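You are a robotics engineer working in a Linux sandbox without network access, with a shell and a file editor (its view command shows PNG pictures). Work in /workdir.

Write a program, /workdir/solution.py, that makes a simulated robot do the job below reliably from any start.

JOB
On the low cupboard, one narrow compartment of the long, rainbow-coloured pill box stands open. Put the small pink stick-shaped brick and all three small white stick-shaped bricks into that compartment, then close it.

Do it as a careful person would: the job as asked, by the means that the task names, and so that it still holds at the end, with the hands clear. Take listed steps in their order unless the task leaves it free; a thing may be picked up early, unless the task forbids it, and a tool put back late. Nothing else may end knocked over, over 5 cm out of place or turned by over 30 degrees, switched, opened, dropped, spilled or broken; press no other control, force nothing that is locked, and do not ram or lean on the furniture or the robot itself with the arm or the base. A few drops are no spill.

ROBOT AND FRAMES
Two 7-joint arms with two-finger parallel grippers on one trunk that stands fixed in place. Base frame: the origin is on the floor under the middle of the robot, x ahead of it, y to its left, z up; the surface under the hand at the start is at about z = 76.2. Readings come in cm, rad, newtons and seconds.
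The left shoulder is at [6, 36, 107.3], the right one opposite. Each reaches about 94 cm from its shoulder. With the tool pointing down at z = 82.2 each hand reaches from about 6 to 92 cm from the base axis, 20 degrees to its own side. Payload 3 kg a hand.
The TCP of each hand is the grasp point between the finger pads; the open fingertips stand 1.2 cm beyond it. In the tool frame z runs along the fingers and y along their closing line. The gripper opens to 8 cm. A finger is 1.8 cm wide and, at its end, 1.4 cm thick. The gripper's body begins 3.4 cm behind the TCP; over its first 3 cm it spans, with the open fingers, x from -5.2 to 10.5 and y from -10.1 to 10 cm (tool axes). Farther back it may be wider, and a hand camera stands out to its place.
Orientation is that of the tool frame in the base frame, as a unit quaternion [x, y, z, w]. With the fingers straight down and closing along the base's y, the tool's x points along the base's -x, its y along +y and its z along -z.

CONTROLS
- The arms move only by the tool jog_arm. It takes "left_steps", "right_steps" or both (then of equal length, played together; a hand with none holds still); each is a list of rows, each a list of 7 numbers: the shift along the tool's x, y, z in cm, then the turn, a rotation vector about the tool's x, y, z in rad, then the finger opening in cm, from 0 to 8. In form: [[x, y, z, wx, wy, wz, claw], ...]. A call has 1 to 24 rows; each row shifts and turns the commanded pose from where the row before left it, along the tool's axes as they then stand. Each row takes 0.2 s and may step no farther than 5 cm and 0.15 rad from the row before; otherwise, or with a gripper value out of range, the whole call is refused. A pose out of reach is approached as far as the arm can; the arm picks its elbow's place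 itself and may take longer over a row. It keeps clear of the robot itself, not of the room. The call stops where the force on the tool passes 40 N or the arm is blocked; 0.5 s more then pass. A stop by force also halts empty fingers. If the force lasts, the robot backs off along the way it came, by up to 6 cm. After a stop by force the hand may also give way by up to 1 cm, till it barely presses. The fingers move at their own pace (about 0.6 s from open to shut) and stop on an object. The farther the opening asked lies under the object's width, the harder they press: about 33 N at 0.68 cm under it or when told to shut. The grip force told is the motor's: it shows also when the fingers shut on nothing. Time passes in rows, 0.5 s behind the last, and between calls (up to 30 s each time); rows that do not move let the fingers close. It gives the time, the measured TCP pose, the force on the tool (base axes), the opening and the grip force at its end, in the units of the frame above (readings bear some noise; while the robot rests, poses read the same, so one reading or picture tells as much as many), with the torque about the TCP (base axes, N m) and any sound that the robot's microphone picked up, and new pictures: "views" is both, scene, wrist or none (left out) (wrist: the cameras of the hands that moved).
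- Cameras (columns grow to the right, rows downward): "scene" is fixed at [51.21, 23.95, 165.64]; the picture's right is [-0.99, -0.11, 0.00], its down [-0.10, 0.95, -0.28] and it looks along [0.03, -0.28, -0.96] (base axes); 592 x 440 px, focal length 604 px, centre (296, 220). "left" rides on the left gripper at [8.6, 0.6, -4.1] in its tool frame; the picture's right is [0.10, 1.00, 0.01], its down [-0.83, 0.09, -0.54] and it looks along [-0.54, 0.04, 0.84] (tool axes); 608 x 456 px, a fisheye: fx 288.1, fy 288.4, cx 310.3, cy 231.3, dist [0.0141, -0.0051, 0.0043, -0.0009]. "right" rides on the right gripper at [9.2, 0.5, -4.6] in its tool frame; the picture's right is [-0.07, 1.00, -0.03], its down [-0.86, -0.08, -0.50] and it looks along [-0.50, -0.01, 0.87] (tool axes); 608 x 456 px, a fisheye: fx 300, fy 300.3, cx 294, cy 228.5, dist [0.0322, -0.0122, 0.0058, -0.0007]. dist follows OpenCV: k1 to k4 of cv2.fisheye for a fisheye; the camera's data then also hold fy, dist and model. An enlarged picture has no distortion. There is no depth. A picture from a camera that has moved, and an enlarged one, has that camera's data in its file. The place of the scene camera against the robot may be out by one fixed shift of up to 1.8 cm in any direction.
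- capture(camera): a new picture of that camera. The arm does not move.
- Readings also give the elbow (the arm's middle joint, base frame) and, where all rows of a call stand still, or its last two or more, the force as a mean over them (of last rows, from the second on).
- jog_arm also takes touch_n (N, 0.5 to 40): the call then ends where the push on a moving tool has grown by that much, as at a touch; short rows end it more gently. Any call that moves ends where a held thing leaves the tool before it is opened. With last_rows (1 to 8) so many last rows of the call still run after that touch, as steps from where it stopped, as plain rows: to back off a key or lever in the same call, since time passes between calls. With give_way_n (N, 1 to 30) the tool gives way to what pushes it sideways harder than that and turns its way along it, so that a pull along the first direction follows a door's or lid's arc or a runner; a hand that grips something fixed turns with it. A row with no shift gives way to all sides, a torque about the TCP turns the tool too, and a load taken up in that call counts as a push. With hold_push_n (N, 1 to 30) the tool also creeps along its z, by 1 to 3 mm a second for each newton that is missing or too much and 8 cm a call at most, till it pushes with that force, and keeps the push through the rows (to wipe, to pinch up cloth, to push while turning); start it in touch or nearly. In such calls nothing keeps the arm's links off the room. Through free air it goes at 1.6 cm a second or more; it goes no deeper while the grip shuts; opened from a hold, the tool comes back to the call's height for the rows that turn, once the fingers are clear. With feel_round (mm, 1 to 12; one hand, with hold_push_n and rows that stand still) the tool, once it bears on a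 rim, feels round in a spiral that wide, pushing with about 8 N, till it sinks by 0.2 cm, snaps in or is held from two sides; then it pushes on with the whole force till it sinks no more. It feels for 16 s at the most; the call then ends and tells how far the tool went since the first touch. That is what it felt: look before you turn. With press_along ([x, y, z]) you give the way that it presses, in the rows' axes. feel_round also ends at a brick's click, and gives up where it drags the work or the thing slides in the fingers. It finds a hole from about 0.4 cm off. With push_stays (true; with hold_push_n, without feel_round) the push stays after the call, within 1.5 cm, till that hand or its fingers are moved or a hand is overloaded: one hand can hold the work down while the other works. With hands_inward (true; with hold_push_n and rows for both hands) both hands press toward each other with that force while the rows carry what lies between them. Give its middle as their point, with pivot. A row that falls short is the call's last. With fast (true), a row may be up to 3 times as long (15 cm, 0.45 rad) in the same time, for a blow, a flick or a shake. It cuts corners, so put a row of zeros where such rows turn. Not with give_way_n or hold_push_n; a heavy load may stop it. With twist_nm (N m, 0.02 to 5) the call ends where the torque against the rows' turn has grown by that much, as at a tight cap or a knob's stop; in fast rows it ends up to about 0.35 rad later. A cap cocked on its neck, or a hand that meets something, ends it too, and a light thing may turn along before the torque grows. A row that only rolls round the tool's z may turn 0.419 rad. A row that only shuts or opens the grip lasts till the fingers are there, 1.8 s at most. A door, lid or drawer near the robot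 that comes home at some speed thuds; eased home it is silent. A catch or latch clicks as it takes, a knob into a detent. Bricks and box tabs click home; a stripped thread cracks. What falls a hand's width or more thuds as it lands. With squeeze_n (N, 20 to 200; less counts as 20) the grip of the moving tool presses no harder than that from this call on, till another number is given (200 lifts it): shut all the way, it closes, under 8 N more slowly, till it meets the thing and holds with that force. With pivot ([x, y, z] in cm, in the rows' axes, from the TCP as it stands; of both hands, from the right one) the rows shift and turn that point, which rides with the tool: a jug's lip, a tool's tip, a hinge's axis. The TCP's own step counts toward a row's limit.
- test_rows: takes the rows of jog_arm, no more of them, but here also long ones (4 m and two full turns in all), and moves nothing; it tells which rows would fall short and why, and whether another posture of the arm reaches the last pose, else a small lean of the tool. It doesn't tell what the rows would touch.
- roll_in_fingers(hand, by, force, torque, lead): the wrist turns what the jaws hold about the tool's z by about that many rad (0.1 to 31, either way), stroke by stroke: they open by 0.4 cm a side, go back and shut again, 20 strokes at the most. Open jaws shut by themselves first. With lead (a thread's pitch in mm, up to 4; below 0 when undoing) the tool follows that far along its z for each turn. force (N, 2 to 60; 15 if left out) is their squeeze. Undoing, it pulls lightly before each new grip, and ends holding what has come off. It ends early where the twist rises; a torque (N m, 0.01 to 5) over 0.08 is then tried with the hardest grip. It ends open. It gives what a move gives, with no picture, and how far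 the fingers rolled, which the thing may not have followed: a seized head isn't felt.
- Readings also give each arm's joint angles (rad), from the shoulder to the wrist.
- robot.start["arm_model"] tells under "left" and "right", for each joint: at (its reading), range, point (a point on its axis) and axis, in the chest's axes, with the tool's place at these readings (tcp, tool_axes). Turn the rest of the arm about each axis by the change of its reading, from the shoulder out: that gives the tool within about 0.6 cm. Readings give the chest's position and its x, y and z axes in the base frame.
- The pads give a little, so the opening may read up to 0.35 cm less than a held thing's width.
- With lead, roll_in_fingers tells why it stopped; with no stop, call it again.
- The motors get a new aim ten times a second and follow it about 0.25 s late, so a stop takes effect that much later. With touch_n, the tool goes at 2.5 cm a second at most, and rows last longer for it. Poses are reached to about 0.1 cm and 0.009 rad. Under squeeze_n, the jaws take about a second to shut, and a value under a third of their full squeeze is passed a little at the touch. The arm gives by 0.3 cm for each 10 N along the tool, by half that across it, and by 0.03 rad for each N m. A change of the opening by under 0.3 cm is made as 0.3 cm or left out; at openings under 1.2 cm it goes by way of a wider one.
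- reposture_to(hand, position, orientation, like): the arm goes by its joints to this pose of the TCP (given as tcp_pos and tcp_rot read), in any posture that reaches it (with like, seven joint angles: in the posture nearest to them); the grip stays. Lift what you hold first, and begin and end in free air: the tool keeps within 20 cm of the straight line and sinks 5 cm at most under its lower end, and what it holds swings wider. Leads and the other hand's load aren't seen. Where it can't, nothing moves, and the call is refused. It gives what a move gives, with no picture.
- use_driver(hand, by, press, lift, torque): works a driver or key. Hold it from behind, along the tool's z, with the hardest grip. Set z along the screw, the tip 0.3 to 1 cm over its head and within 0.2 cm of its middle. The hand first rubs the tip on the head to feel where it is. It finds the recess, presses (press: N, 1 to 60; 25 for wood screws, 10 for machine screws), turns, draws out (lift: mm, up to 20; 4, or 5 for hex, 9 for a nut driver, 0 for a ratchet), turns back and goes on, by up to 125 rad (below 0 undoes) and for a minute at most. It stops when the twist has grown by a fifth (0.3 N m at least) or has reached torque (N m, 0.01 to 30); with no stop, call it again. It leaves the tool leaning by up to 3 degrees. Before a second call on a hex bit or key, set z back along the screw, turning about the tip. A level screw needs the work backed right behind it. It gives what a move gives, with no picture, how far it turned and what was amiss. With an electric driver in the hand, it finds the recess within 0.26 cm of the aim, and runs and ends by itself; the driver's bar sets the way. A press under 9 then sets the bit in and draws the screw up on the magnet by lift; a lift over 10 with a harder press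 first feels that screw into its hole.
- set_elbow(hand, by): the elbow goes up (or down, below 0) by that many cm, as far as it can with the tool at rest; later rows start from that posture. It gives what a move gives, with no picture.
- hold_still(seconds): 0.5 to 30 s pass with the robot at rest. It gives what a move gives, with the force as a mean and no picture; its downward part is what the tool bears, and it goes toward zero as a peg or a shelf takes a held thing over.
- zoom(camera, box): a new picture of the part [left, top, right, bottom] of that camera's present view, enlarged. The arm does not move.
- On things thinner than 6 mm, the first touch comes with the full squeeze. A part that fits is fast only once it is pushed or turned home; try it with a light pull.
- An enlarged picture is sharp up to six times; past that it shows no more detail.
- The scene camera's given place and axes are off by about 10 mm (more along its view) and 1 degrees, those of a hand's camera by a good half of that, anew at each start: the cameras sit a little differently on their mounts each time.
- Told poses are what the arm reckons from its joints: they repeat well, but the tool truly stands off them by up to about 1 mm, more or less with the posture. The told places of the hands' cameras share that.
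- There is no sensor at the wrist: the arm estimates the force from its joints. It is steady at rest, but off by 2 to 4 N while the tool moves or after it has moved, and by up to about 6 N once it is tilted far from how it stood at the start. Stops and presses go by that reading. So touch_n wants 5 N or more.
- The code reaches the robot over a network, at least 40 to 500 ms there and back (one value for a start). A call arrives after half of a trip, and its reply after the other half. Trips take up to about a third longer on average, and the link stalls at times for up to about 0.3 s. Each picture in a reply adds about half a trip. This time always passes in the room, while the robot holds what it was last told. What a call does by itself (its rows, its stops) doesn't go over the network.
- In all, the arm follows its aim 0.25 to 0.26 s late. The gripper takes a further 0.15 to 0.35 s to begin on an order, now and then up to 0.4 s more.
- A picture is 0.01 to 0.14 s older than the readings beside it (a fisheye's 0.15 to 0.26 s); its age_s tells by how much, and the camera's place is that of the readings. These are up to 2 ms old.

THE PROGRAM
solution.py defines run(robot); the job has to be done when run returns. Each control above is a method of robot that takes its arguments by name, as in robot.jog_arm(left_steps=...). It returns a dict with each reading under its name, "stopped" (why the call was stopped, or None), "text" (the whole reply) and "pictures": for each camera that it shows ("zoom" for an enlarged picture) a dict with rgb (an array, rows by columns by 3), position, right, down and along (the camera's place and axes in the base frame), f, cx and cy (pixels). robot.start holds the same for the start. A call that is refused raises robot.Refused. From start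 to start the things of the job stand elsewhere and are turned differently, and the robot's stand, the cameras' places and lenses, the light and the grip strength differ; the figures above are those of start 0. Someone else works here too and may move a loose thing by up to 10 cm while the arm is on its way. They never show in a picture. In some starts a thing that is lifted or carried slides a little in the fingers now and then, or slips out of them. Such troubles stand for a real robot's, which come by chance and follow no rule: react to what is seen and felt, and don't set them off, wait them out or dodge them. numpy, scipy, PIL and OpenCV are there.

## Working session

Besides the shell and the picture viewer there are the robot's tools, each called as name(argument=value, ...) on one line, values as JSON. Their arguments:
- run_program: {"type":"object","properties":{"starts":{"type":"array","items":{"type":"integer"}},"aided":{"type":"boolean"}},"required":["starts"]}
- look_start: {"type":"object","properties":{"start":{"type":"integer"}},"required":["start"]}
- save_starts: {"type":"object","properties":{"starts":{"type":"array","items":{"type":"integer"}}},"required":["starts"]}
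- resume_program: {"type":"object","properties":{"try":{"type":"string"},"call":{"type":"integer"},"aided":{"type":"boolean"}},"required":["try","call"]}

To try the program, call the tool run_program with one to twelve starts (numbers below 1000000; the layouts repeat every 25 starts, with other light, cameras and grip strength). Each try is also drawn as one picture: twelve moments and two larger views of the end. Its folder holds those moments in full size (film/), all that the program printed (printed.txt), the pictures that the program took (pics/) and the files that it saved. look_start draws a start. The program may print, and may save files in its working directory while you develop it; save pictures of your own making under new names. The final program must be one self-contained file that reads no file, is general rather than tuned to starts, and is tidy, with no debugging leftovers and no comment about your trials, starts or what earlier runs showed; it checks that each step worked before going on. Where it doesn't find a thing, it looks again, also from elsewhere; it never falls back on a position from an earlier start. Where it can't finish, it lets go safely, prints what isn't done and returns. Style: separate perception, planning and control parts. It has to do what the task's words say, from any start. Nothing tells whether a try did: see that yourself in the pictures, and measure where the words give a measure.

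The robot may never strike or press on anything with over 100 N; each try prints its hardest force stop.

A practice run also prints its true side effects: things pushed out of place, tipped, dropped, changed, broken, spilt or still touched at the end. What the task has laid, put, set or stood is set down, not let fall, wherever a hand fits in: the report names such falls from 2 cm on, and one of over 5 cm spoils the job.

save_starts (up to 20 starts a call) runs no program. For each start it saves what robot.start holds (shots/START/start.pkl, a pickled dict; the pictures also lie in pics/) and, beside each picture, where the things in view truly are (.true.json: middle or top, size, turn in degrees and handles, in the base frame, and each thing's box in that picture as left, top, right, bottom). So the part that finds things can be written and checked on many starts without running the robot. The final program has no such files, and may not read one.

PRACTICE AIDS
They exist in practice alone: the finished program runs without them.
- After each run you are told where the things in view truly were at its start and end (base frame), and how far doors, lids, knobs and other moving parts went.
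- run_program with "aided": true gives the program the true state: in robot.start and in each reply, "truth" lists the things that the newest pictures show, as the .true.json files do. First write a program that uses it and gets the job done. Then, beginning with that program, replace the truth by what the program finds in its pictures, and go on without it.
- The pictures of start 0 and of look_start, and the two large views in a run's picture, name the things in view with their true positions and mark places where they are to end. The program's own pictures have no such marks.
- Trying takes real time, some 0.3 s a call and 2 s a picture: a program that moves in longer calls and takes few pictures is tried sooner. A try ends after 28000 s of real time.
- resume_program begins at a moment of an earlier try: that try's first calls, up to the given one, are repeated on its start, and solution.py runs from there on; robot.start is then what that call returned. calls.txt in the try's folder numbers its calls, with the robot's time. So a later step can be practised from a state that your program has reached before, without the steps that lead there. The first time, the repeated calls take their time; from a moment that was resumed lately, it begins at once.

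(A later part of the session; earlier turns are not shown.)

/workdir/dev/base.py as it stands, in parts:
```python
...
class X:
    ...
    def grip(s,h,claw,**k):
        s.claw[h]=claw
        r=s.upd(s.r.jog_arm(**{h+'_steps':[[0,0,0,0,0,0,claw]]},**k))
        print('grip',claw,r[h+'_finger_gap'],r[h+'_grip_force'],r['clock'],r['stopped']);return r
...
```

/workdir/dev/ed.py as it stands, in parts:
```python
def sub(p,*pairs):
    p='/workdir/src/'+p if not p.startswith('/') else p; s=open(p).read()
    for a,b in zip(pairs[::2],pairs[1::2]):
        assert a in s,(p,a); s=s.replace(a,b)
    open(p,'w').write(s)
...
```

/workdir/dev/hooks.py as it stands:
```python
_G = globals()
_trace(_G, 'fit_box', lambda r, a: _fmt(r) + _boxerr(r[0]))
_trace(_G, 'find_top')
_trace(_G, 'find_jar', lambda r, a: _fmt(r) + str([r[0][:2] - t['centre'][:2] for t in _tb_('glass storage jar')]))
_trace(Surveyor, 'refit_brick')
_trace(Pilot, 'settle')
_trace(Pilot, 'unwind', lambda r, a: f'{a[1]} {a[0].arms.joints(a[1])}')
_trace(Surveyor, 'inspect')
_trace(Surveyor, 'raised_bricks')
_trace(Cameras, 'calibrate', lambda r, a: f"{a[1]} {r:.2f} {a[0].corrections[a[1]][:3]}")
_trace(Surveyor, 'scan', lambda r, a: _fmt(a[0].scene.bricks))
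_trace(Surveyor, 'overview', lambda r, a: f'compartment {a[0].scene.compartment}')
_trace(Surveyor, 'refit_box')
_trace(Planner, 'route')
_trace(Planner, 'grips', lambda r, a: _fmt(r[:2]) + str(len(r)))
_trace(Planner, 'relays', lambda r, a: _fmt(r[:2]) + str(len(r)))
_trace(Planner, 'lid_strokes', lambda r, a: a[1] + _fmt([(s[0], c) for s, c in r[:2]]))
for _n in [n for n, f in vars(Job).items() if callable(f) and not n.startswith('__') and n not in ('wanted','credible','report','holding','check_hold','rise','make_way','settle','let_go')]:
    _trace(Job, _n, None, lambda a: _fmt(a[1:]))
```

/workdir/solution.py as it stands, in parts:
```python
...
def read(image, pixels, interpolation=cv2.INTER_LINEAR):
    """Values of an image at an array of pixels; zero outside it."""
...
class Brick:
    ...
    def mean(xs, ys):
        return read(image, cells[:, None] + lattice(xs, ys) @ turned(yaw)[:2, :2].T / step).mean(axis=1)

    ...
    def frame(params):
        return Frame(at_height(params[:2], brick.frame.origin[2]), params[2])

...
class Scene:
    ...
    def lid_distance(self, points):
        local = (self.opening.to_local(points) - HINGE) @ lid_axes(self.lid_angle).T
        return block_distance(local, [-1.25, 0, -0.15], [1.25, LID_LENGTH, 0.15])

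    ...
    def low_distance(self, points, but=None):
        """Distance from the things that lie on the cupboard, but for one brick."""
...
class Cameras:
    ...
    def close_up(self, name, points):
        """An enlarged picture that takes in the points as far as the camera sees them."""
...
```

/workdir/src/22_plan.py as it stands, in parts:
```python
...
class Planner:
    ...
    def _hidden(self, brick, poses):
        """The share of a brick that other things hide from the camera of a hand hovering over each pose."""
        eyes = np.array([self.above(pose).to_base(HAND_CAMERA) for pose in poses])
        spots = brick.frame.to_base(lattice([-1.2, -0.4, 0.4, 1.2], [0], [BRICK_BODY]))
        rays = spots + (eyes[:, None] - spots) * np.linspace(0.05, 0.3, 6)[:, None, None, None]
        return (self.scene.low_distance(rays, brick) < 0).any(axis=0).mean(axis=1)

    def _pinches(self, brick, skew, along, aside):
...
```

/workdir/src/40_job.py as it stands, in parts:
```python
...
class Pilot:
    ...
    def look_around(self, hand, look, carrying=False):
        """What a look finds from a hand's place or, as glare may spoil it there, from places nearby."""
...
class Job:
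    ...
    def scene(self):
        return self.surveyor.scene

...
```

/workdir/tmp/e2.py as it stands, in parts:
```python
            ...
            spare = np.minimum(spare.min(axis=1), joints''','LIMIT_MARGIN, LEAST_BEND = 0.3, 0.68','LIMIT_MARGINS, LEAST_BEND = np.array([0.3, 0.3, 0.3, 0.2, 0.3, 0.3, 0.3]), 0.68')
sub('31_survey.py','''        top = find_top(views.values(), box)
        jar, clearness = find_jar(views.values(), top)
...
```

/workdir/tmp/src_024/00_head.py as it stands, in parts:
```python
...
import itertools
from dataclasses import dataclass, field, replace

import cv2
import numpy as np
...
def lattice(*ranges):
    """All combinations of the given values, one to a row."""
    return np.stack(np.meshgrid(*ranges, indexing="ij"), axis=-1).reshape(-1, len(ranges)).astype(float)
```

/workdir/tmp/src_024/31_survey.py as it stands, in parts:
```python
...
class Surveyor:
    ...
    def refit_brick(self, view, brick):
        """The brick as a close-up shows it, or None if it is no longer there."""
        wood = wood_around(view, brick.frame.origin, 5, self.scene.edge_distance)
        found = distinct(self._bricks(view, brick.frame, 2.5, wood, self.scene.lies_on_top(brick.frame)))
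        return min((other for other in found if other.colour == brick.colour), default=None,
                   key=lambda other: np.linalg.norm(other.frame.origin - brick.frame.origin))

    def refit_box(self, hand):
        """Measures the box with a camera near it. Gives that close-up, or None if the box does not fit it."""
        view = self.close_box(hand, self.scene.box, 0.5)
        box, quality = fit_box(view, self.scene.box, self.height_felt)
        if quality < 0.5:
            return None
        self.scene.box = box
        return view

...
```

```bash
cd /workdir && cat src/40_job.py src/90_run.py
```

```text
# ======================================================================================
# Control: getting about
# ======================================================================================

class Pilot:
    """Takes the hands about the scene on planned paths, one at a time."""

    def __init__(self, arms, surveyor):
        self.arms, self.surveyor = arms, surveyor

    @property
    def planner(self):
        return Planner(self.arms, self.surveyor.scene)

    def try_to_go(self, hand, goal, claw, carrying=False, onward=()):
        """Takes a hand to a pose with this opening, if a clear path leads there. Tells whether one did."""
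        way = self.planner.route(hand, goal, self.arms.gap(hand) if carrying else claw, carrying, onward)
        if way:
            self.arms.set_claw(hand, claw)
            self.arms.move(hand, way, pace=0.5 if carrying else 0.7)
        return bool(way)

    def go(self, hand, goals, carrying=False, short_of=lambda goal: goal):
        """Takes a hand to, or short of, the first of some poses that a clear path leads to. Gives that pose."""
        no_path = []
        for goal in goals:
            if len(no_path) < 12 and all(path_length(goal.values - values) > 5 for values in no_path):
                if self.try_to_go(hand, short_of(goal), self.arms.claw[hand], carrying, [goal]):
                    return goal
                no_path.append(goal.values)
        raise Setback(f"there is no clear path for the {hand} hand")

    def look_around(self, hand, look, carrying=False):
        """What a look finds from a hand's place or, as glare may spoil it there, from places nearby."""
        aim, found = self.arms.aim[hand], look(hand)
        for nearby in self.planner.side_views(hand):
            way = None if found else self.planner.route(hand, nearby, self.arms.gap(hand), carrying, ())
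            if way:
                self.arms.move(hand, way)
                found = look(hand)
                self.arms.move(hand, [*reversed(way), aim])
        return found

    def make_way(self, hand):
        """Parks every hand but this one."""
        for other in HANDS:
            if other != hand and self.arms.busy in (None, other):
                self.go(other, self.planner.parking(other))
                self.unwind(other)
        self.arms.busy = hand

    def unwind(self, hand):
        """If an arm's posture has wandered, lifts its hand into free air and brings the posture back."""
        if np.abs(self.planner.wandering(hand)).max() > 0.3:
            aim = self.arms.aim[hand]
            lift = self.surveyor.scene.height + Planner.OVER_LID + 1 - aim.position[2]
            if lift <= 0 or self.try_to_go(hand, aim.moved(UP * lift), self.arms.claw[hand]):
                for _ in range(6):
                    posture = self.planner.easier_posture(hand)
                    if posture is None:
                        break
                    self.arms.reposture(hand, posture)

    def rise(self, hand):
        """Lifts the fingertips straight up to the height at which they travel."""
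        aim = self.arms.aim[hand]
        lift = self.surveyor.scene.height + Planner.HOVER + tip_depth(aim.lean) - aim.position[2]
        if lift > 0.2:
            self.arms.shift(hand, UP * lift)

    def settle(self, hand, pose, doubt):
        """Lowers the fingers onto what should be under a pose. Tells how much higher they touch."""
        self.arms.move(hand, [replace(pose, position=at_height(pose.position, self.arms.aim[hand].position[2])),
                              pose.moved(UP * doubt)], pace=0.2, touch_n=12)
        height = self.arms.touch_down(hand, doubt + max(doubt, 1.0))
        if height is None:
            raise Setback("the fingers found nothing under them")
        return height + tip_depth(pose.lean) - pose.position[2]


# ======================================================================================
# Control: the job
# ======================================================================================

class Job:
    """Carries the job out step by step; after a setback it looks again and goes on."""

    MOST_ROUNDS = 18
    SLOTS = (-0.55, 0.55)   # places across the compartment; the bricks go in two layers

    def __init__(self, robot):
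        self.mishaps = (Setback, robot.Refused)
        self.arms = Arms(robot)
        self.cameras = Cameras(robot, self.arms)
        self.surveyor = Surveyor(self.cameras)
        self.pilot = Pilot(self.arms, self.surveyor)
        self.grip = None    # on the brick that is held
        self.stowed = []    # colours of the bricks in the compartment
        self.slipped = []   # bricks, each at the place where it left the fingers
        self.tried = []     # poses of the grips that were begun and have not taken a brick
        self.shut = False

    @property
    def scene(self):
        return self.surveyor.scene

    @property
    def planner(self):
        return self.pilot.planner

    def wanted(self, beside=()):
        """The colours of the bricks that are neither in the compartment nor among the given ones."""
        known = self.stowed + [brick.colour for brick in beside]
        return [colour for colour, count in WANTED.items() for _ in range(count - known.count(colour))]

    def carry_out(self):
        for _ in range(self.MOST_ROUNDS):
            try:
                if not self.work():
                    break
            except self.mishaps as mishap:
                print(f"Looking again: {mishap}")
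        self.withdraw()

    def work(self):
        """Looks at the scene and does what it calls for. Tells whether another look is needed."""
        if not self.scene:
            self.get_bearings()
        self.back_off()
        self.survey()
        if self.scene.bricks or not self.wanted() and not self.shut_lid():
            for _ in range(3 * len(self.scene.bricks)):
                if self.scene.bricks:
                    self.stow()
            return True
        return False

    def back_off(self):
        """Gets the fingers clear of the things and sets down what they hold."""
        if self.arms.busy:
            self.pilot.rise(self.arms.busy)
        if self.holding():
            self.set_down()

    def withdraw(self):
        """Leaves both hands empty and away from the things."""
        with contextlib.suppress(*self.mishaps):
            self.back_off()
        with contextlib.suppress(*self.mishaps):
            if self.holding():
                self.let_go(self.grip.gap)
            if self.scene:
                self.pilot.make_way(None)

    def report(self):
        if self.shut:
            return "The four bricks are in the compartment and its lid is shut."
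        left = [f"a {colour} brick is not in the compartment" for colour in self.wanted()]
        return "Not done: " + "; ".join([*left, "the lid is not shut."])

    # ---- Looking

    def get_bearings(self):
        """Calibrates the hand cameras and finds the cupboard, from farther back if need be."""
        poor = HANDS
        for look, step in ((self.cameras.outlook, 1), (self.cameras.wide, 1), (self.cameras.wide, -2)):
            poor = [hand for hand in poor if self.cameras.calibrate(hand) < 0.7]
            with contextlib.suppress(Setback):
                self.surveyor.overview({name: look(name) for name in CAMERAS})
            for hand in HANDS:
                self.arms.shift(hand, step * np.array([-4, 0, 7]), pace=0.7)
            if self.scene and not poor:
                return
        if not self.scene:
            raise Setback("the pill box is not in sight")

    def survey(self):
        """Looks over the whole top, and more closely if a brick is wanted and none is in sight."""
        first = self.arms.busy or HANDS[int(self.scene.top.origin[1] < 0)]
        self.arms.busy = None
        for hand in (first, other_hand(first)):
            self.pilot.go(hand, self.planner.lookouts(hand))
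            self.arms.set_claw(hand, FULL_GAP)
            self.pilot.unwind(hand)
        self.surveyor.overview({hand: self.cameras.wide(hand) for hand in HANDS})
        self.surveyor.scan()
        self.scene.bricks = self.credible(self.scene.bricks)
        if self.wanted() and not self.scene.bricks:
            self.search()

    def credible(self, bricks):
        """As many of the clearest bricks as are wanted, and any other that is beyond doubt."""
        kept = []
        for brick in bricks:
            if brick.colour in self.wanted(kept) or brick.score > 0.8:
                kept.append(brick)
        return kept

    def confirm_box(self, hand):
        """Measures the box afresh. Gives a close-up of it, or None if it is not where it was."""
        scene, old, ends = self.scene, self.scene.box, [[-3, 0, 0], [3, 0, 0]]
        view = self.pilot.look_around(hand, self.surveyor.refit_box, self.holding())
        if not view:
            scene.box = self.surveyor.find_box({name: self.cameras.wide(name) for name in CAMERAS}, scene.height)[0]
        return view if np.linalg.norm(scene.box.to_base(ends) - old.to_base(ends), axis=1).max() < 1.0 else None

    def search(self):
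        """Looks down on one place after another till a wanted brick shows."""
        scene = self.scene
        by_box = scene.box.to_base(lattice([0], [-7, 0, 7], [0]))
        for place in [*(brick.frame.origin for brick in self.slipped[-1:]), *by_box, *self.surveyor.tiles()]:
            hand, poses = self.planner.viewpoints(place)
            if poses:
                self.pilot.make_way(hand)
                self.pilot.go(hand, poses)
                scene.bricks = self.credible(self.surveyor.inspect(hand, place))
                if scene.bricks:
                    return
        for brick in self.slipped:
            over_compartment = (np.abs(scene.opening.to_local(brick.frame.origin)[:2]) < [2.5, 3.5]).all()
            if over_compartment and brick.colour in self.wanted():
                print(f"A {brick.colour} brick that slipped over the compartment is nowhere outside it.")
                self.stowed.append(brick.colour)

    # ---- Bricks

    def stow(self):
        """Takes the handiest brick to the compartment, or to a free spot if it needs another grip."""
        self.take()
        hand, brick = self.grip.hand, self.grip.brick
        if self.grip.direct:
            self.put_in()
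            self.stowed.append(brick.colour)
        else:
            self.scene.bricks.append(replace(brick, frame=self.set_down()))
        self.pilot.unwind(hand)

    def hover(self, bricks):
        """Brings a hand over one of some bricks, in the best grip that it can get to."""
        no_path = []
        for grip in self.planner.grips(bricks, self.tried):
            if len(no_path) < 16 and all(path_length(other.pose.values - grip.pose.values) > 4
                                         for other in no_path if other.hand == grip.hand):
                self.pilot.make_way(grip.hand)
                self.tried.append(grip.pose)
                claw = max(grip.gap, 4 * (grip.pose.lean > 0.55))       # a raised camera looks between the fingers
                if self.pilot.try_to_go(grip.hand, Planner.above(grip.pose), claw, onward=[grip.pose]):
                    return grip
                self.tried.pop()
                no_path.append(grip)
        raise Setback("no hand can get at a brick")

    def aim(self):
        """Hovers over a brick till a close-up shows it in place. Gives the grip and that close-up."""
        bricks = self.scene.bricks
        for _ in range(4):
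            grip = self.hover(bricks)
            brick = grip.brick
            view = self.cameras.close_up(grip.hand, brick.frame.origin + lattice([-3.5, 3.5], [-3.5, 3.5], [0]))
            seen = self.surveyor.refit_brick(view, brick)
            if not seen:
                self.surveyor.mirages.append(brick.frame)
                break
            self.scene.bricks.remove(brick)
            pose = carried(grip.pose, brick.frame, seen.frame)
            if self.planner.still_fits(grip, pose):
                return replace(grip, pose=pose, brick=seen), view
            self.tried.pop()
            bricks = [seen]
            self.scene.bricks.append(seen)
        raise Setback(f"a {brick.colour} brick is not where it was seen")

    def take(self):
        """Feels for the top beside a brick, grips the brick just above it and lifts it."""
        arms, surveyor = self.arms, self.surveyor
        grip, view = self.aim()
        hand, pose, brick = grip.hand, grip.pose, grip.brick
        on_top = self.scene.lies_on_top(brick.frame)
        arms.set_claw(hand, grip.gap)
        higher = self.pilot.settle(hand, pose, 0.9 if surveyor.height_felt else 1.7)
        if surveyor.height_felt and higher > 0.2:
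            raise Setback(f"a finger came down on something beside a {brick.colour} brick")
        if abs(higher) > 0.05:
            level = surveyor.refit_brick(view, replace(brick, frame=brick.frame.moved(UP * higher))) or brick
            pose = carried(pose, brick.frame, level.frame)
        arms.move(hand, [arms.aim[hand].moved(UP * 0.15), pose.moved(UP * (higher + 0.15))], pace=0.1)
        straight = arms.set_claw(hand, 0.0) < BRICK_WIDTH + 0.15
        if arms.gap(hand) < EMPTY_GAP:
            raise Setback(f"the fingers missed a {brick.colour} brick")
        self.grip = replace(grip, gap=min(grip.gap, arms.gap(hand) + 1.4), skew=0.0 if straight else grip.skew,
                            direct=grip.direct and straight)
        self.tried.pop()
        if on_top:
            surveyor.correct_height(higher)
        self.pilot.rise(hand)

    def holding(self):
        """Whether the fingers are still on the brick; notes the place if it has just left them."""
        if self.grip and self.arms.gap(self.grip.hand) < EMPTY_GAP:
            place = Frame(at_height(self.arms.position(self.grip.hand), self.scene.height), 0.0)
            self.slipped.append(replace(self.grip.brick, frame=place))
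            self.grip = None
        return self.grip is not None

    def check_hold(self):
        if not self.holding():
            raise Setback("a brick has slipped out of the fingers")

    def let_go(self, gap):
        self.check_hold()
        hand, self.grip = self.grip.hand, None
        self.arms.set_claw(hand, gap)
        self.pilot.rise(hand)

    def set_down(self):
        """Sets the held brick down on a free spot. Gives its frame there."""
        grip = self.grip
        pose = self.pilot.go(grip.hand, self.planner.relays(grip), carrying=True, short_of=Planner.above)
        self.pilot.settle(grip.hand, pose, 0.9)
        self.arms.shift(grip.hand, UP * 0.15)
        self.let_go(grip.gap)
        return Frame(at_height(pose.position, self.scene.height), pose.yaw + grip.skew)

    def put_in(self):
        """Carries the held brick to the compartment, lowers it as far as the fingers fit and lets go."""
        hand, lean, across = self.grip.hand, self.grip.pose.lean, self.SLOTS[len(self.stowed) % 2]
        for _ in range(4):
            box, drops = self.scene.box, self.planner.drops(hand, lean, across)
            drop = self.pilot.go(hand, drops, carrying=True, short_of=self.planner.before_box)
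            self.check_hold()
            if self.confirm_box(hand):
                break
        else:
            raise Setback("the pill box is never seen twice in the same place")
        if abs(self.pilot.settle(hand, carried(drop, box, self.scene.box), 0.6)) > 0.35:
            raise Setback("the brick does not go down into the compartment")
        self.arms.shift(hand, UP * 0.12)
        self.let_go(RELEASE_GAP)
        self.arms.move(hand, [self.planner.before_box(drop)], pace=0.3)

    # ---- The lid

    def shut_lid(self):
        """Swings the lid down with shut fingers, unless a brick lies on the box. Tells whether it did."""
        arms, scene = self.arms, self.scene
        options = [(cost, hand, stroke) for hand in HANDS for stroke, cost in self.planner.lid_strokes(hand)]
        for _, hand, stroke in sorted(options, key=lambda option: option[0]):
            self.pilot.make_way(hand)
            if self.pilot.try_to_go(hand, self.planner.over_lid(stroke[0]), 0.0, onward=stroke):
                break
        else:
            raise Setback("no hand can get behind the lid")
        view = self.confirm_box(hand)
        if not view:
            raise Setback("the pill box has moved")
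        scene.bricks = self.credible(self.surveyor.raised_bricks(view, scene.box, 10))
        if not scene.bricks:
            stroke = self.planner.lid_stroke(stroke[0].yaw, stroke[0].lean)
            arms.move(hand, stroke[:1])
            arms.move(hand, stroke[1:2], pace=0.2, touch_n=8)
            arms.move(hand, stroke[2:], pace=0.2, touch_n=20)
            self.press_lid(hand)
        return self.shut

    def press_lid(self, hand):
        """Presses the lid home, and checks by touch and by sight that it lies flush."""
        arms, scene, aim = self.arms, self.scene, self.arms.aim[hand]
        arms.shift(hand, UP * 1.5)
        pose = pinch_pose(scene.opening.to_base([0, -1.2, LID_TOP]), aim.yaw, aim.lean)
        self.pilot.settle(hand, pose, 0.9)
        for force in (10, 20):
            arms.touch_down(hand, 1.2, force)
            higher = arms.position(hand)[2] - pose.position[2]
            if higher < 0.2:
                break
        arms.shift(hand, UP * 4)
        if higher > 0.3 or not self.pilot.look_around(hand, self.surveyor.lid_looks_shut):
            raise Setback("the lid is not shut")
        self.shut = True


def run(robot):
    job = Job(robot)
    job.carry_out()
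    print(job.report())
```

```bash
cd /workdir && sed -n 55,135p src/22_plan.py; cat src/20_arm.py
```

```text
    """Chooses poses and paths; it reads the scene and the arms' state and moves nothing."""

    LEANS = np.radians([0, 7, -7, 14, -14, 21, -21, 28, 35, 42, 49])
    SKEWS = np.radians([0, 10, -10, 20, -20, 30, -30, 50, -50, 60, -60, 70, -70, 80, -80, 90])
    SELF_RIGHTING = np.radians(35)
    # Where the fingers meet, along and beside a brick. Where the hand does not fit over its middle,
    # they take it by one end, or one of them sweeps it along as they shut.
    MEETING_POINTS = ((0, 0), (1, 0), (-1, 0), (0, 1.2), (0, -1.2), (0, 2.2), (0, -2.2))
    HOVER = 3.7             # height of the fingertips while they look at a brick or carry it
    OVER_LID, OVER_JAR = 10.0, JAR_HEIGHT + 4.5
    LEAST_CLEARANCE, GOOD_CLEARANCE = 0.15, 2.0

    def __init__(self, arms, scene):
        self.arms, self.scene = arms, scene

    @classmethod
    def above(cls, pose):
        return pose.moved(UP * cls.HOVER)

    def clearance(self, hand, joints, gap, at_work=False, with_other=False):
        centres, radii = self.arms.models[hand].shape(joints, gap)
        lifts = np.linspace(0, self.HOVER, 5) if at_work else [0]
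        least = np.min([self.scene.clearance(centres + lift * UP, radii, at_work) for lift in lifts], axis=0)
        if with_other:
            other = other_hand(hand)
            others, sizes = self.arms.models[other].shape(self.arms.joints(other)[None], FULL_GAP)
            mine, theirs = radii > 2, sizes > 2
            for centre, size in zip(others[0, theirs], sizes[theirs]):
                gaps = np.linalg.norm(centres[:, mine] - centre, axis=2) - radii[mine] - size - 4
                least = np.minimum(least, gaps.min(axis=1))
        return least

    def _ahead(self, hand):
        """A pose in the middle of a hand's range, from which the wrist winds either way."""
        return np.array([48, 20 if hand == "left" else -20, self.scene.height + self.OVER_JAR, np.pi, 0])

    def effort(self, hand, poses, gap, at_work=True):
        """What it costs a hand to take up each of some poses; infinite where it cannot."""
        goals = np.array([pose.values for pose in poses])
        start = self.arms.aim[hand].values
        ahead = np.tile(self._ahead(hand), (len(goals), 1))
        shares = np.linspace(0, 1, 7)[1:, None]
        paths = np.concatenate([start + (ahead - start)[:, None] * shares,
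                                ahead[:, None] + (goals - ahead)[:, None] * shares,
                                goals[:, None], goals[:, None]], axis=1)
        postures, spare = self.arms.models[hand].follow(self.arms.joints(hand), paths)
        clearance, spare = np.zeros(len(goals)), spare[:, -1]
        if (spare > 0).any():
            clearance[spare > 0] = self.clearance(hand, postures[spare > 0, -1], gap, at_work)
        cost = (2.0 * np.maximum(self.GOOD_CLEARANCE - clearance, 0) ** 2 + 20.0 * np.maximum(0.8 - clearance, 0)
                + 25.0 * np.maximum(0.45 - spare, 0) ** 2 + 0.01 * path_length(goals - start))
        return np.where(clearance > self.LEAST_CLEARANCE, cost, np.inf)

    def route(self, hand, goal, gap, carrying, onward):
        """Waypoints to a goal that keep the arm clear, also at the poses that follow it; or None."""
        start, end = self.arms.aim[hand].values, goal.values
        margin, best = self.LEAST_CLEARANCE - 0.05, None
        for routes in self._routes(hand, start, end, carrying):
            if carrying:
                routes.sort(key=self._carrying_cost)
            for batch in filter(None, (routes[:1], routes[1:40], routes[40:])):
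                count = int(max(route_length(way) for way in batch) / 1.3) + 4
                paths = np.array([[start, *spaced(way, count - 1), *(pose.values for pose in onward)] for way in batch])
                postures, spare = self.arms.models[hand].follow(self.arms.joints(hand), paths)
                for index in np.flatnonzero(spare.min(axis=1) > min(spare[0, 0], 0) - 0.03):
                    centres, radii = self.arms.models[hand].shape(postures[index, count - 1:], gap)
                    if (self.scene.tall_distance(centres) - radii).min() < self.LEAST_CLEARANCE - 0.05:
                        continue
                    left = self._margin(hand, paths[index, :count], postures[index, :count], spare[index, :count], gap)
                    if left > margin:
                        margin, best = left, [Pose.of(values) for values in batch[index][1:]]
                    if margin == np.inf:
                        return best
            if carrying and margin > 0.8:
                break
        return best

    def _margin(self, hand, path, postures, spare, gap):
        """The room that is left where a path is tighter than its ends need; infinite if it is nowhere."""
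        clearance = self.clearance(hand, postures, gap, with_other=True)
        from_ends = np.minimum(path_length(path - path[0]) / 8 + clearance[0],
# ======================================================================================
# Planning: the arm's shape and motion
# ======================================================================================

def balls(xs, ys, zs, radius):
    return lattice(xs, ys, zs, [radius])


HAND_BALLS = np.concatenate([
    balls([-0.6, 0.6], np.linspace(-9.0, 9.0, 13), [-4.6], 1.3),     # gripper body, lower edge
    balls([0], np.linspace(-7.6, 7.6, 7), [-7.8], 3.0),              # gripper body
    balls([-3.7], [-0.9, 0.9], [-5.3, -8.0], 1.9),                   # housing on its back
    balls([9.1], [-0.7, 0.7], [-6.2], 2.1),                          # camera
    balls([6.0], [0], [-8.0], 1.6),                                  # camera bracket
    balls([0], [-6.5, 6.5], [-12.0], 3.2),                           # handle and cable
    balls([0], [0], [-12.5, -16.0, -20.0, -24.5], 4.9)])             # last two links


def finger_balls(gap):
    half = gap / 2
    return np.concatenate([balls([-0.25, 0.25], [-half - 0.72, half + 0.72], [0.5], 0.78),
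                           balls([0], [-half - 1.2, half + 1.2], [-0.9], 1.0),
                           balls([0], [-half - 1.8, half + 1.8], [-2.4], 1.1)])


def finger_corners(gap):
    """Points on the outline of both fingers, for where they come too close to things for balls."""
    finger = np.concatenate([lattice([-0.88, 0, 0.88], [0, 0.7, 1.45], [FINGERTIP, 0.3, -0.6]),
                             lattice([-1, 1], [0.6, 2.1], [-1.5]), lattice([-1.1, 1.1], [0.6, 2.7], [-2.5])])
    return np.concatenate([(finger + [0, gap / 2, 0]) * [1, side, 1] for side in (-1, 1)])


def turns_about(axis, angles):
    skew = np.cross(np.eye(3), axis)
    angles = angles[:, None, None]
    return np.eye(3) + np.sin(angles) * skew + (1 - np.cos(angles)) * skew @ skew


class ArmModel:
    """Kinematics of one arm, for many postures at once."""

    LIMIT_MARGIN = 0.14
    LEAST_ELBOW_BEND = 0.57
    LEAST_WRIST_BEND, MOST_FOREARM_ROLL = -0.03, 1.55       # beyond these the wrist flips over

    def __init__(self, model, chest, chest_axes):
        chest_axes = np.array(chest_axes)
        self.rest, self.limits = np.array(model["at"]), np.array(model["range"])
        self.points = chest + np.array(model["point"]) @ chest_axes
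        self.axes = np.array(model["axis"]) @ chest_axes
        self.axes /= np.linalg.norm(self.axes, axis=1, keepdims=True)
        self.tcp = chest + np.array(model["tcp"]) @ chest_axes
        self.tool_axes = (np.array(model["tool_axes"]) @ chest_axes).T

    def forward(self, joints):
        """The TCP, the tool's axes, and a point on and the direction of each joint's axis."""
        turn, shift = np.tile(np.eye(3), (len(joints), 1, 1)), np.zeros((len(joints), 3))
        points, axes = [], []
        for point, axis, angles in zip(self.points, self.axes, (joints - self.rest).T):
            points.append(turn @ point + shift)
            axes.append(turn @ axis)
            turn = turn @ turns_about(axis, angles)
            shift = points[-1] - turn @ point
        return turn @ self.tcp + shift, turn @ self.tool_axes, np.stack(points, 1), np.stack(axes, 1)

    def follow(self, joints, paths):
        """The postures that the least joint motion gives along paths of (x, y, z, yaw, lean).

        Also gives the joint angle to spare at each pose; it is negative where the pose is out of reach.
        """
        joints = np.tile(joints, (len(paths), 1))
        postures, spares = [], []
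        for poses in np.moveaxis(paths, 1, 0):
            wanted = tool_axes(poses[:, 3], poses[:, 4])
            for _ in range(3):
                tcp, tool, points, axes = self.forward(joints)
                twist = np.cross(tool, wanted, axis=1).sum(axis=2) / 2
                error = np.concatenate([(poses[:, :3] - tcp) / 100, twist], axis=1)
                jacobian = np.concatenate([np.cross(axes, tcp[:, None] - points) / 100, axes], axis=2)
                damped = jacobian.transpose(0, 2, 1) @ jacobian + 1e-4 * np.eye(6)
                step = (jacobian @ np.linalg.solve(damped, error[..., None]))[..., 0]
                joints = joints + step / np.maximum(np.abs(step).max(axis=1, keepdims=True) / 0.5, 1)
            spare = np.minimum(joints - self.limits[:, 0], self.limits[:, 1] - joints) - self.LIMIT_MARGIN
            from_singular = 6 * np.sqrt(np.linalg.eigvalsh(damped)[:, 0]) - 0.12
            from_flip = np.minimum(joints[:, 5] - self.LEAST_WRIST_BEND, self.MOST_FOREARM_ROLL - np.abs(joints[:, 4]))
            spare = np.min([spare.min(axis=1), joints[:, 3] - self.LEAST_ELBOW_BEND, from_singular, from_flip], axis=0)
            postures.append(joints)
            spares.append(np.where(np.abs(error).max(axis=1) < 0.003, spare, -9.0))
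        return np.stack(postures, 1), np.stack(spares, 1)

    def shape(self, joints, gap):
        """Centres and radii of balls that cover the fingers, the hand, the wrist and the forearm."""
        tcp, tool, points, axes = self.forward(joints)
        on_tool = np.concatenate([finger_balls(gap), HAND_BALLS])
        elbow, wrist, flange = points[:, 3], points[:, 4], points[:, 6]
        back = axes[:, 4] * np.sign(np.sum(axes[:, 4] * (elbow - wrist), axis=1, keepdims=True))
        aside = -axes[:, 5] * np.sign(self.axes[5, 1] * self.points[0, 1])    # the forearm bulges inward
        on_arm = [((wrist + flange) / 2, 5.0), (wrist, 5.3), (wrist + 4 * aside, 5.3),
                  (wrist + 8.3 * aside, 5.3), (wrist + 8 * aside + 6 * back, 4.5),
                  (wrist + 6 * aside + 12 * back, 4.5), (wrist + 3 * aside + 18 * back, 5.5),
                  (wrist + 24 * back, 6.2), (wrist + 31 * back, 6.2), (elbow, 9.0)]
        centres = np.concatenate([tcp[:, None] + on_tool[:, :3] @ tool.transpose(0, 2, 1),
                                  np.stack([centre for centre, _ in on_arm], 1)], axis=1)
        return centres, np.concatenate([on_tool[:, 3], [radius for _, radius in on_arm]])
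```

```bash
cd /workdir && cat dev/kin.py; cat dev/ed.py; cat dev/build.py
```

```text
# kinematic dry run of the job's planning: kin.py seed0 seed1 [layouts]
exec(open('/workdir/dev/lib.py').read())
import io,contextlib,traceback
SC=pickle.load(open('/workdir/tmp/scenes.pkl','rb'))
def make(s,seed):
    d=SC[s]; top=Frame(**d['top']); sc=Scene(top,Frame(**d['box']),3,d['jar']); sc.grid=Grid(d['low'],d['low']+104,0.2); sc.room=d['room']
    sc.bricks=[Brick(c,Frame(**f)) for c,f in d['bricks']]
    if seed:
        rng=np.random.default_rng(seed*100+s)
        if 100<=seed<200 or seed>=300:
            pts=at_height(sc.grid.xy,sc.height); taken=(sc.room<0)&((np.abs(sc.box.to_local(pts))>[12.5,8,9]).any(axis=2)); taken=taken.astype(np.uint8)
            o,i=(cv2.distanceTransform(p,cv2.DIST_L2,5) for p in(1-taken,taken)); sc.room=(o-i)*0.2; old=sc.box
            while 1:
                f=Frame(old.origin+heading(rng.uniform(0,7))*rng.uniform(0,10),rng.uniform(0,6.28) if seed%2 else old.yaw); p=f.to_base(lattice(np.linspace(-9.3,9.3,9),[-2.4,2.2,4.5],[0]))
                if read(sc.room,sc.grid.cells(p)).min()>1 and sc.edge_distance(p).min()>0.5 and sc.tall_distance(p).min()>4: break
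            sc.box=f
        for i,b in enumerate(sc.bricks):
            p=b.frame.to_base(lattice([-1.4,0,1.4],[-.35,.35],[0.1]))
            if seed>=100 and rng.random()<0.6 and sc.low_distance(p,b).min()>1.5: continue
            while 1:
                f=Frame(b.frame.origin+heading(rng.uniform(0,7))*rng.uniform(3,10),rng.uniform(0,3.14)); p=f.to_base(lattice([-1.4,0,1.4],[-.35,.35],[0.1]))
                if sc.low_distance(p,b).min()>1.0 and sc.edge_distance(p).min()>2 and sc.tall_distance(p).min()>3: break
            sc.bricks[i]=Brick(b.colour,f)
    return sc
class KArms(Arms):
    def _play(s,hand,poses,**o):
        q,spare=s.models[hand].follow(s.joints(hand),np.array([[p.values for p in poses]]))
        c=Planner(s,replace(s.job.scene,lid_angle=0.0) if o.get('touch_n') and s.claw[hand]==0 and not s.job.grip else s.job.scene)
        cl=c.scene.clearance(*s.models[hand].shape(q[0],s.gap(hand)),True); s.least=min(s.least,cl.min())
        r=s.readings=dict(s.readings); r[hand+'_joint angles']=q[0,-1]; r[hand+'_tcp_pos']=poses[-1].position; r[hand+'_tcp_rot']=Rotation.from_matrix(poses[-1].axes).as_quat(); r['stopped']=None
        if s.claw[hand]>0: r[hand+'_finger_gap']=s.claw[hand]
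        elif 'squeeze_n' in o: r[hand+'_finger_gap']=s.job.width if poses[-1].position[2]<s.job.scene.height+2.5 else 0
        if s.job.grip: s.high=max(s.high,max(p.position[2] for p in poses)-s.job.scene.height-1.2); s.out=min(s.out,min(s.job.scene.edge_distance(p.position) for p in poses))
        s.aim[hand],s.aim_axes[hand]=poses[-1],poses[-1].axes
        return spare.min()>-0.12
    def touch_down(s,hand,depth,force=6): return s.job.expect
class KPilot(Pilot):
    def settle(p,hand,pose,*a,**k):
        p.arms.job.expect=pose.position[2]-tip_depth(pose.lean); r=Pilot.settle(p,hand,pose,*a,**k); p.arms._play(hand,[pose]); return r
class KJob(Job):
    MOST_ROUNDS=12
    def __init__(j,s,seed):
        def rep(hand,like,**k):
            j.log.append('u'); return dict(j.arms.readings,**{hand+'_joint angles':like})
        j.log=[]; robot=type('R',(),{'start':start(s),'Refused':KeyError,'reposture_to':rep}); Job.__init__(j,robot); j.arms=a=KArms(robot); a.job=j; a.least=a.out=9; a.high=0; a.over=0
        S=j.surveyor; S.scene=make(s,seed); j.pilot=KPilot(a,S)
        j.cameras.calibrate=lambda h:1; j.cameras.wide=j.cameras.outlook=j.cameras.close_up=lambda *a:None
        S.overview=lambda *a:None; rng=np.random.default_rng(seed); S.refit_box=S.lid_looks_shut=lambda *a:seed<200 or rng.random()<0.4; S.find_box=lambda *a:(S.scene.box,None); S.refit_brick=lambda v,b:None if seed>=200 and rng.random()<0.3 else b; S.scan=lambda *a,**k:None; S.raised_bricks=S.inspect=lambda *a:[]
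        for h in HANDS: a.shift(h,[-4,0,7])
    def aim(j):
        g,v=Job.aim(j); j.width=0.58 if abs(g.skew)<0.6 else 2.7
        j.log.append(f"{g.hand[0]}{np.degrees(g.pose.lean):.0f}/{np.degrees(g.skew):.0f}{'' if g.direct else 'R'}"); return g,v
if __name__=='__main__' and len(sys.argv)>2:
  lid_cover=lambda *a:1
  for seed in range(int(sys.argv[1]),int(sys.argv[2])):
    for s in map(int,sys.argv[3:]) if sys.argv[3:] else sorted(SC):
        t=time.time(); j=KJob(s,seed); o=io.StringIO()
        try:
            with contextlib.redirect_stdout(o): j.carry_out()
        except Exception: o.write(traceback.format_exc()[-300:])
        L=[l for l in o.getvalue().replace('Looking again:','').split('\n') if 'where it was' not in l]
        print(seed,s,'OK ' if j.shut and len(j.stowed)==4 else 'BAD',' '.join(j.log),f'cl{j.arms.least:.1f} hi{j.arms.high:.0f} ed{j.arms.out:.0f} {time.time()-t:.0f}s',len(L)-1 or '',*dict.fromkeys(L),flush=True)
def sub(p,*pairs):
    p='/workdir/src/'+p if not p.startswith('/') else p; s=open(p).read()
    for a,b in zip(pairs[::2],pairs[1::2]):
        assert a in s,(p,a); s=s.replace(a,b)
    open(p,'w').write(s)
def between(p,a,b,new):
    p='/workdir/src/'+p; s=open(p).read(); i=s.index(a); j=s.index(b,i) if b else len(s)
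    open(p,'w').write(s[:i]+new+s[j:])
import glob,sys
s=''.join(open(f).read() for f in sorted(glob.glob('/workdir/src/*.py')))
if 'final' not in sys.argv:
    s+=open('/workdir/dev/wrap.py').read().replace('exec(_HOOKS)',open('/workdir/dev/hooks.py').read())
open(sys.argv[sys.argv.index('-o')+1] if '-o' in sys.argv else '/workdir/solution.py','w').write(s)
compile(s,'solution.py','exec'); print(len(s.split('\n')),'lines')
```

```bash
cd /workdir && python - <<'E'
exec(open('dev/ed.py').read())
sub('22_plan.py','''        rays = spots + (eyes[:, None] - spots) * np.linspace(0.05, 0.3, 6)[:, None, None, None]
        return (self.scene.low_distance(rays, brick) < 0).any(axis=0).mean(axis=1)
''','''        rays = spots + (eyes[:, None] - spots) * np.linspace(0.05, 0.8, 16)[:, None, None, None]
        blocked = (self.scene.low_distance(rays, brick) < 0) | (self.scene.lid_distance(rays) < 0.25)
        return blocked.any(axis=0).mean(axis=1)
''')
sub('31_survey.py','''    def refit_box(self, hand):''','''    def sight_brick(self, brick, hand):
        """Looks for a brick at its place with a camera near it. Gives it and that close-up, or None."""
        view = self.cameras.close_up(hand, brick.frame.origin + lattice([-3.5, 3.5], [-3.5, 3.5], [0]))
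        seen = self.refit_brick(view, brick)
        return seen and (seen, view)

    def refit_box(self, hand):''')
sub('40_job.py','''            view = self.cameras.close_up(grip.hand, brick.frame.origin + lattice([-3.5, 3.5], [-3.5, 3.5], [0]))
            seen = self.surveyor.refit_brick(view, brick)
            if not seen:
                self.surveyor.mirages.append(brick.frame)
                break
''','''            sighting = self.pilot.look_around(grip.hand, partial(self.surveyor.sight_brick, brick))
            if not sighting:
                self.surveyor.mirages.append(brick.frame)
                break
            seen, view = sighting
''','''"""What a look finds from a hand's place or, as glare may spoil it there, from places nearby."""''',
'''"""What a look finds from a hand's place or, as glare or the lid may spoil it there, from nearby."""''')
sub('00_head.py','''from dataclasses import dataclass, field, replace
''','''from dataclasses import dataclass, field, replace
from functools import partial
''')
E
cat dev/hooks.py; cat dev/wrap.py; cat runs/026_start22/printed.txt | head -30; sed -n 85,112p runs/026_start22/calls.txt; diff <(python dev/build.py -o /tmp/x.py >/dev/null; cat /tmp/x.py) solution.py | head -60
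```

```text
_G = globals()
_trace(_G, 'fit_box', lambda r, a: _fmt(r) + _boxerr(r[0]))
_trace(_G, 'find_top')
_trace(_G, 'find_jar', lambda r, a: _fmt(r) + str([r[0][:2] - t['centre'][:2] for t in _tb_('glass storage jar')]))
_trace(Surveyor, 'refit_brick')
_trace(Pilot, 'settle')
_trace(Pilot, 'unwind', lambda r, a: f'{a[1]} {a[0].arms.joints(a[1])}')
_trace(Surveyor, 'inspect')
_trace(Surveyor, 'raised_bricks')
_trace(Cameras, 'calibrate', lambda r, a: f"{a[1]} {r:.2f} {a[0].corrections[a[1]][:3]}")
_trace(Surveyor, 'scan', lambda r, a: _fmt(a[0].scene.bricks))
_trace(Surveyor, 'overview', lambda r, a: f'compartment {a[0].scene.compartment}')
_trace(Surveyor, 'refit_box')
_trace(Planner, 'route')
_trace(Planner, 'grips', lambda r, a: _fmt(r[:2]) + str(len(r)))
_trace(Planner, 'relays', lambda r, a: _fmt(r[:2]) + str(len(r)))
_trace(Planner, 'lid_strokes', lambda r, a: a[1] + _fmt([(s[0], c) for s, c in r[:2]]))
for _n in [n for n, f in vars(Job).items() if callable(f) and not n.startswith('__') and n not in ('wanted','credible','report','holding','check_hold','rise','make_way','settle','let_go')]:
    _trace(Job, _n, None, lambda a: _fmt(a[1:]))


# ---------------- development wrapper (not part of the final program) ----------------
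import pickle as _pk, time as _tm, traceback as _tb, functools as _ft
np.set_printoptions(precision=2, suppress=True, linewidth=200)
_S = {'truth': None, 'n': 0, 'log': None, 'rec': [], 'job': None, 'depth': 0}
def _log(*a):
    print(f"[{_S['n']}]" + ' ' * _S['depth'], *a, file=_S['log'], flush=True)
def _strip(r):
    r = dict(r); r['pictures'] = {k: {a: b for a, b in p.items() if a != 'rgb'} for k, p in (r.get('pictures') or {}).items()}
    return r
class _Proxy:
    def __init__(s, r):
        s._r = r; s.start = r.start; s.Refused = r.Refused; _S['truth'] = r.start.get('truth')
        _S['rec'].append(('start', {}, dict(r.start)))
    def __getattr__(s, name):
        def call(**k):
            _S['n'] += 1
            try: r = getattr(s._r, name)(**k)
            except s.Refused as e:
                _log('REFUSED', name, e); _S['rec'].append((name, k, str(e))); raise
            _S['rec'].append((name, k, _strip(r)))
            if r.get('truth'): _S['truth'] = r['truth']
            if name == 'jog_arm':
                for h in HANDS:
                    if h + '_steps' in k:
                        _log('  jog', h[0], len(k[h + '_steps']), r[h + '_tcp_pos'], 'F', r[h + '_contact_force'], 'gap', r[h + '_finger_gap'], 't', r['clock'], r['stopped'] or '', r.get('sound') or '')
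            return r
        return call
def _fmt(v):
    if isinstance(v, Frame): return f"F({v.origin} {np.degrees(v.yaw):.1f} s{v.scale:.3f})"
    if isinstance(v, Pose): return f"P({v.position} {np.degrees(v.yaw):.0f} {np.degrees(v.lean):.0f})"
    if isinstance(v, Brick): return f"{v.colour}({v.frame.origin} {np.degrees(v.frame.yaw):.0f} q{v.score:.2f}{_err(v)})"
    if isinstance(v, Grip): return f"G({v.hand} {_fmt(v.pose)} gap{v.gap:.1f} skew={np.degrees(v.skew):.0f} direct={v.direct})"
    if isinstance(v, (list, tuple)): return '[' + ', '.join(_fmt(x) for x in v[:7]) + (f'..{len(v)}' if len(v) > 7 else '') + ']'
    if isinstance(v, (float, np.floating)): return f"{v:.2f}"
    if isinstance(v, (View, dict)): return '.'
    return str(v)[:80]
def _tb_(name): return [t for t in _S['truth'] or [] if t['name'] == name]
def _err(b):
    T = _tb_('four-stud brick')
    if not T: return ''
    t = min(T, key=lambda t: np.linalg.norm(np.array(t['centre'][:2]) - b.frame.origin[:2]))
    return f" err{b.frame.origin[:2] - t['centre'][:2]} {np.degrees(wrap(b.frame.yaw - np.radians(t['yaw']), np.pi)):.0f}"
def _boxerr(b):
    T = _tb_('parts box')
    return f"err{b.origin - T[0]['top'] + [0, 0, 0.16]} {np.degrees(wrap(b.yaw - np.radians(T[0]['yaw']))):.1f}" if T else ''
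def _trace(owner, name, show=lambda r, a: _fmt(r), args=None):
    f = owner[name] if isinstance(owner, dict) else getattr(owner, name, None)
    if f is None: return
    @_ft.wraps(f)
    def g(*a, **k):
        t = _tm.process_time()
        if args: _log('>', name, args(a))
        _S['depth'] += 1
        try: r = f(*a, **k)
        except Setback as e:
            _log('!', name, e); raise
        finally: _S['depth'] -= 1
        if show: _log(name, show(r, a), f'({_tm.process_time() - t:.1f}s)')
        return r
    if isinstance(owner, dict): owner[name] = g
    else: setattr(owner, name, g)
exec(_HOOKS)
_run = run
def run(robot, logname='log.txt'):
    _S.update(n=0, log=open(logname, 'w'), rec=[], depth=0)
    t = _tm.time()
    try: _run(_Proxy(robot))
    except Exception:
        _log(_tb.format_exc()); print(_tb.format_exc()[-500:])
    finally:
        if logname == 'log.txt': _pk.dump(_S['rec'], open('rec.pkl', 'wb'))
        _log('real', _tm.time() - t)
Looking again: a white brick is not where it was seen
Looking again: a white brick is not where it was seen
Looking again: a white brick is not where it was seen
Looking again: a white brick is not where it was seen
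Looking again: a white brick is not where it was seen
Looking again: a white brick is not where it was seen
Not done: a white brick is not in the compartment; the lid is not shut.
85 166.0 s reposture_to
86 170.8 s jog_arm
87 176.3 s jog_arm
88 180.0 s jog_arm
89 180.3 s zoom
90 182.6 s jog_arm
91 187.1 s jog_arm
92 188.3 s jog_arm
93 191.0 s jog_arm
94 192.3 s jog_arm
95 198.0 s jog_arm
96 203.6 s jog_arm
97 205.7 s jog_arm
98 206.0 s zoom
99 208.3 s jog_arm
100 212.8 s jog_arm
101 213.8 s jog_arm
102 215.4 s jog_arm
103 216.3 s jog_arm
104 217.7 s jog_arm
105 223.7 s jog_arm
106 229.3 s jog_arm
107 234.8 s jog_arm
108 240.4 s jog_arm
109 243.1 s jog_arm
110 243.3 s zoom
111 250.5 s jog_arm
112 256.1 s jog_arm
14d13
< from functools import partial
1033,1035c1032,1033
<         rays = spots + (eyes[:, None] - spots) * np.linspace(0.05, 0.8, 16)[:, None, None, None]
<         blocked = (self.scene.low_distance(rays, brick) < 0) | (self.scene.lid_distance(rays) < 0.25)
<         return blocked.any(axis=0).mean(axis=1)
---
>         rays = spots + (eyes[:, None] - spots) * np.linspace(0.05, 0.3, 6)[:, None, None, None]
>         return (self.scene.low_distance(rays, brick) < 0).any(axis=0).mean(axis=1)
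1451,1456d1448
<     def sight_brick(self, brick, hand):
<         """Looks for a brick at its place with a camera near it. Gives it and that close-up, or None."""
<         view = self.cameras.close_up(hand, brick.frame.origin + lattice([-3.5, 3.5], [-3.5, 3.5], [0]))
<         seen = self.refit_brick(view, brick)
<         return seen and (seen, view)
< 
1511c1503
<         """What a look finds from a hand's place or, as glare or the lid may spoil it there, from nearby."""
---
>         """What a look finds from a hand's place or, as glare may spoil it there, from places nearby."""
1718c1710,1720
<         for grip in self.planner.grips(bricks, self.tried):
---
>         tests = [((0, 2.2), 0, 49), ((1, 0), 0, 49), ((0, 1.2), -50, 49), ((0, 2.2), 80, 49), ((0, -2.2), 90, -14), ((-1, 0), 30, -21), ((0, -1.2), 30, 49), ((0, 2.2), 50, 42)]
>         self.k = getattr(self, "k", 0)
>         keep = Planner.MEETING_POINTS, Planner.SKEWS, Planner.LEANS
>         forced = []
>         if self.k < len(tests) and abs(self.scene.box.origin[0] - 51.7) > 1:
>             m, sk, le = tests[self.k]; self.k += 1
>             Planner.MEETING_POINTS, Planner.SKEWS, Planner.LEANS = (m,), np.radians([sk]), np.radians([le, 0])
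>             forced = [g for b in bricks[-1:] + bricks[:-1] for g in self.planner.grips([b], []) if g.pose.lean]
>             print("test", m, sk, le, len(forced))
>             Planner.MEETING_POINTS, Planner.SKEWS, Planner.LEANS = keep
>         for grip in forced or self.planner.grips(bricks, self.tried):
1736,1737c1738,1740
<             sighting = self.pilot.look_around(grip.hand, partial(self.surveyor.sight_brick, brick))
<             if not sighting:
---
>             view = self.cameras.close_up(grip.hand, brick.frame.origin + lattice([-3.5, 3.5], [-3.5, 3.5], [0]))
>             seen = self.surveyor.refit_brick(view, brick)
>             if not seen:
1740d1742
<             seen, view = sighting
```

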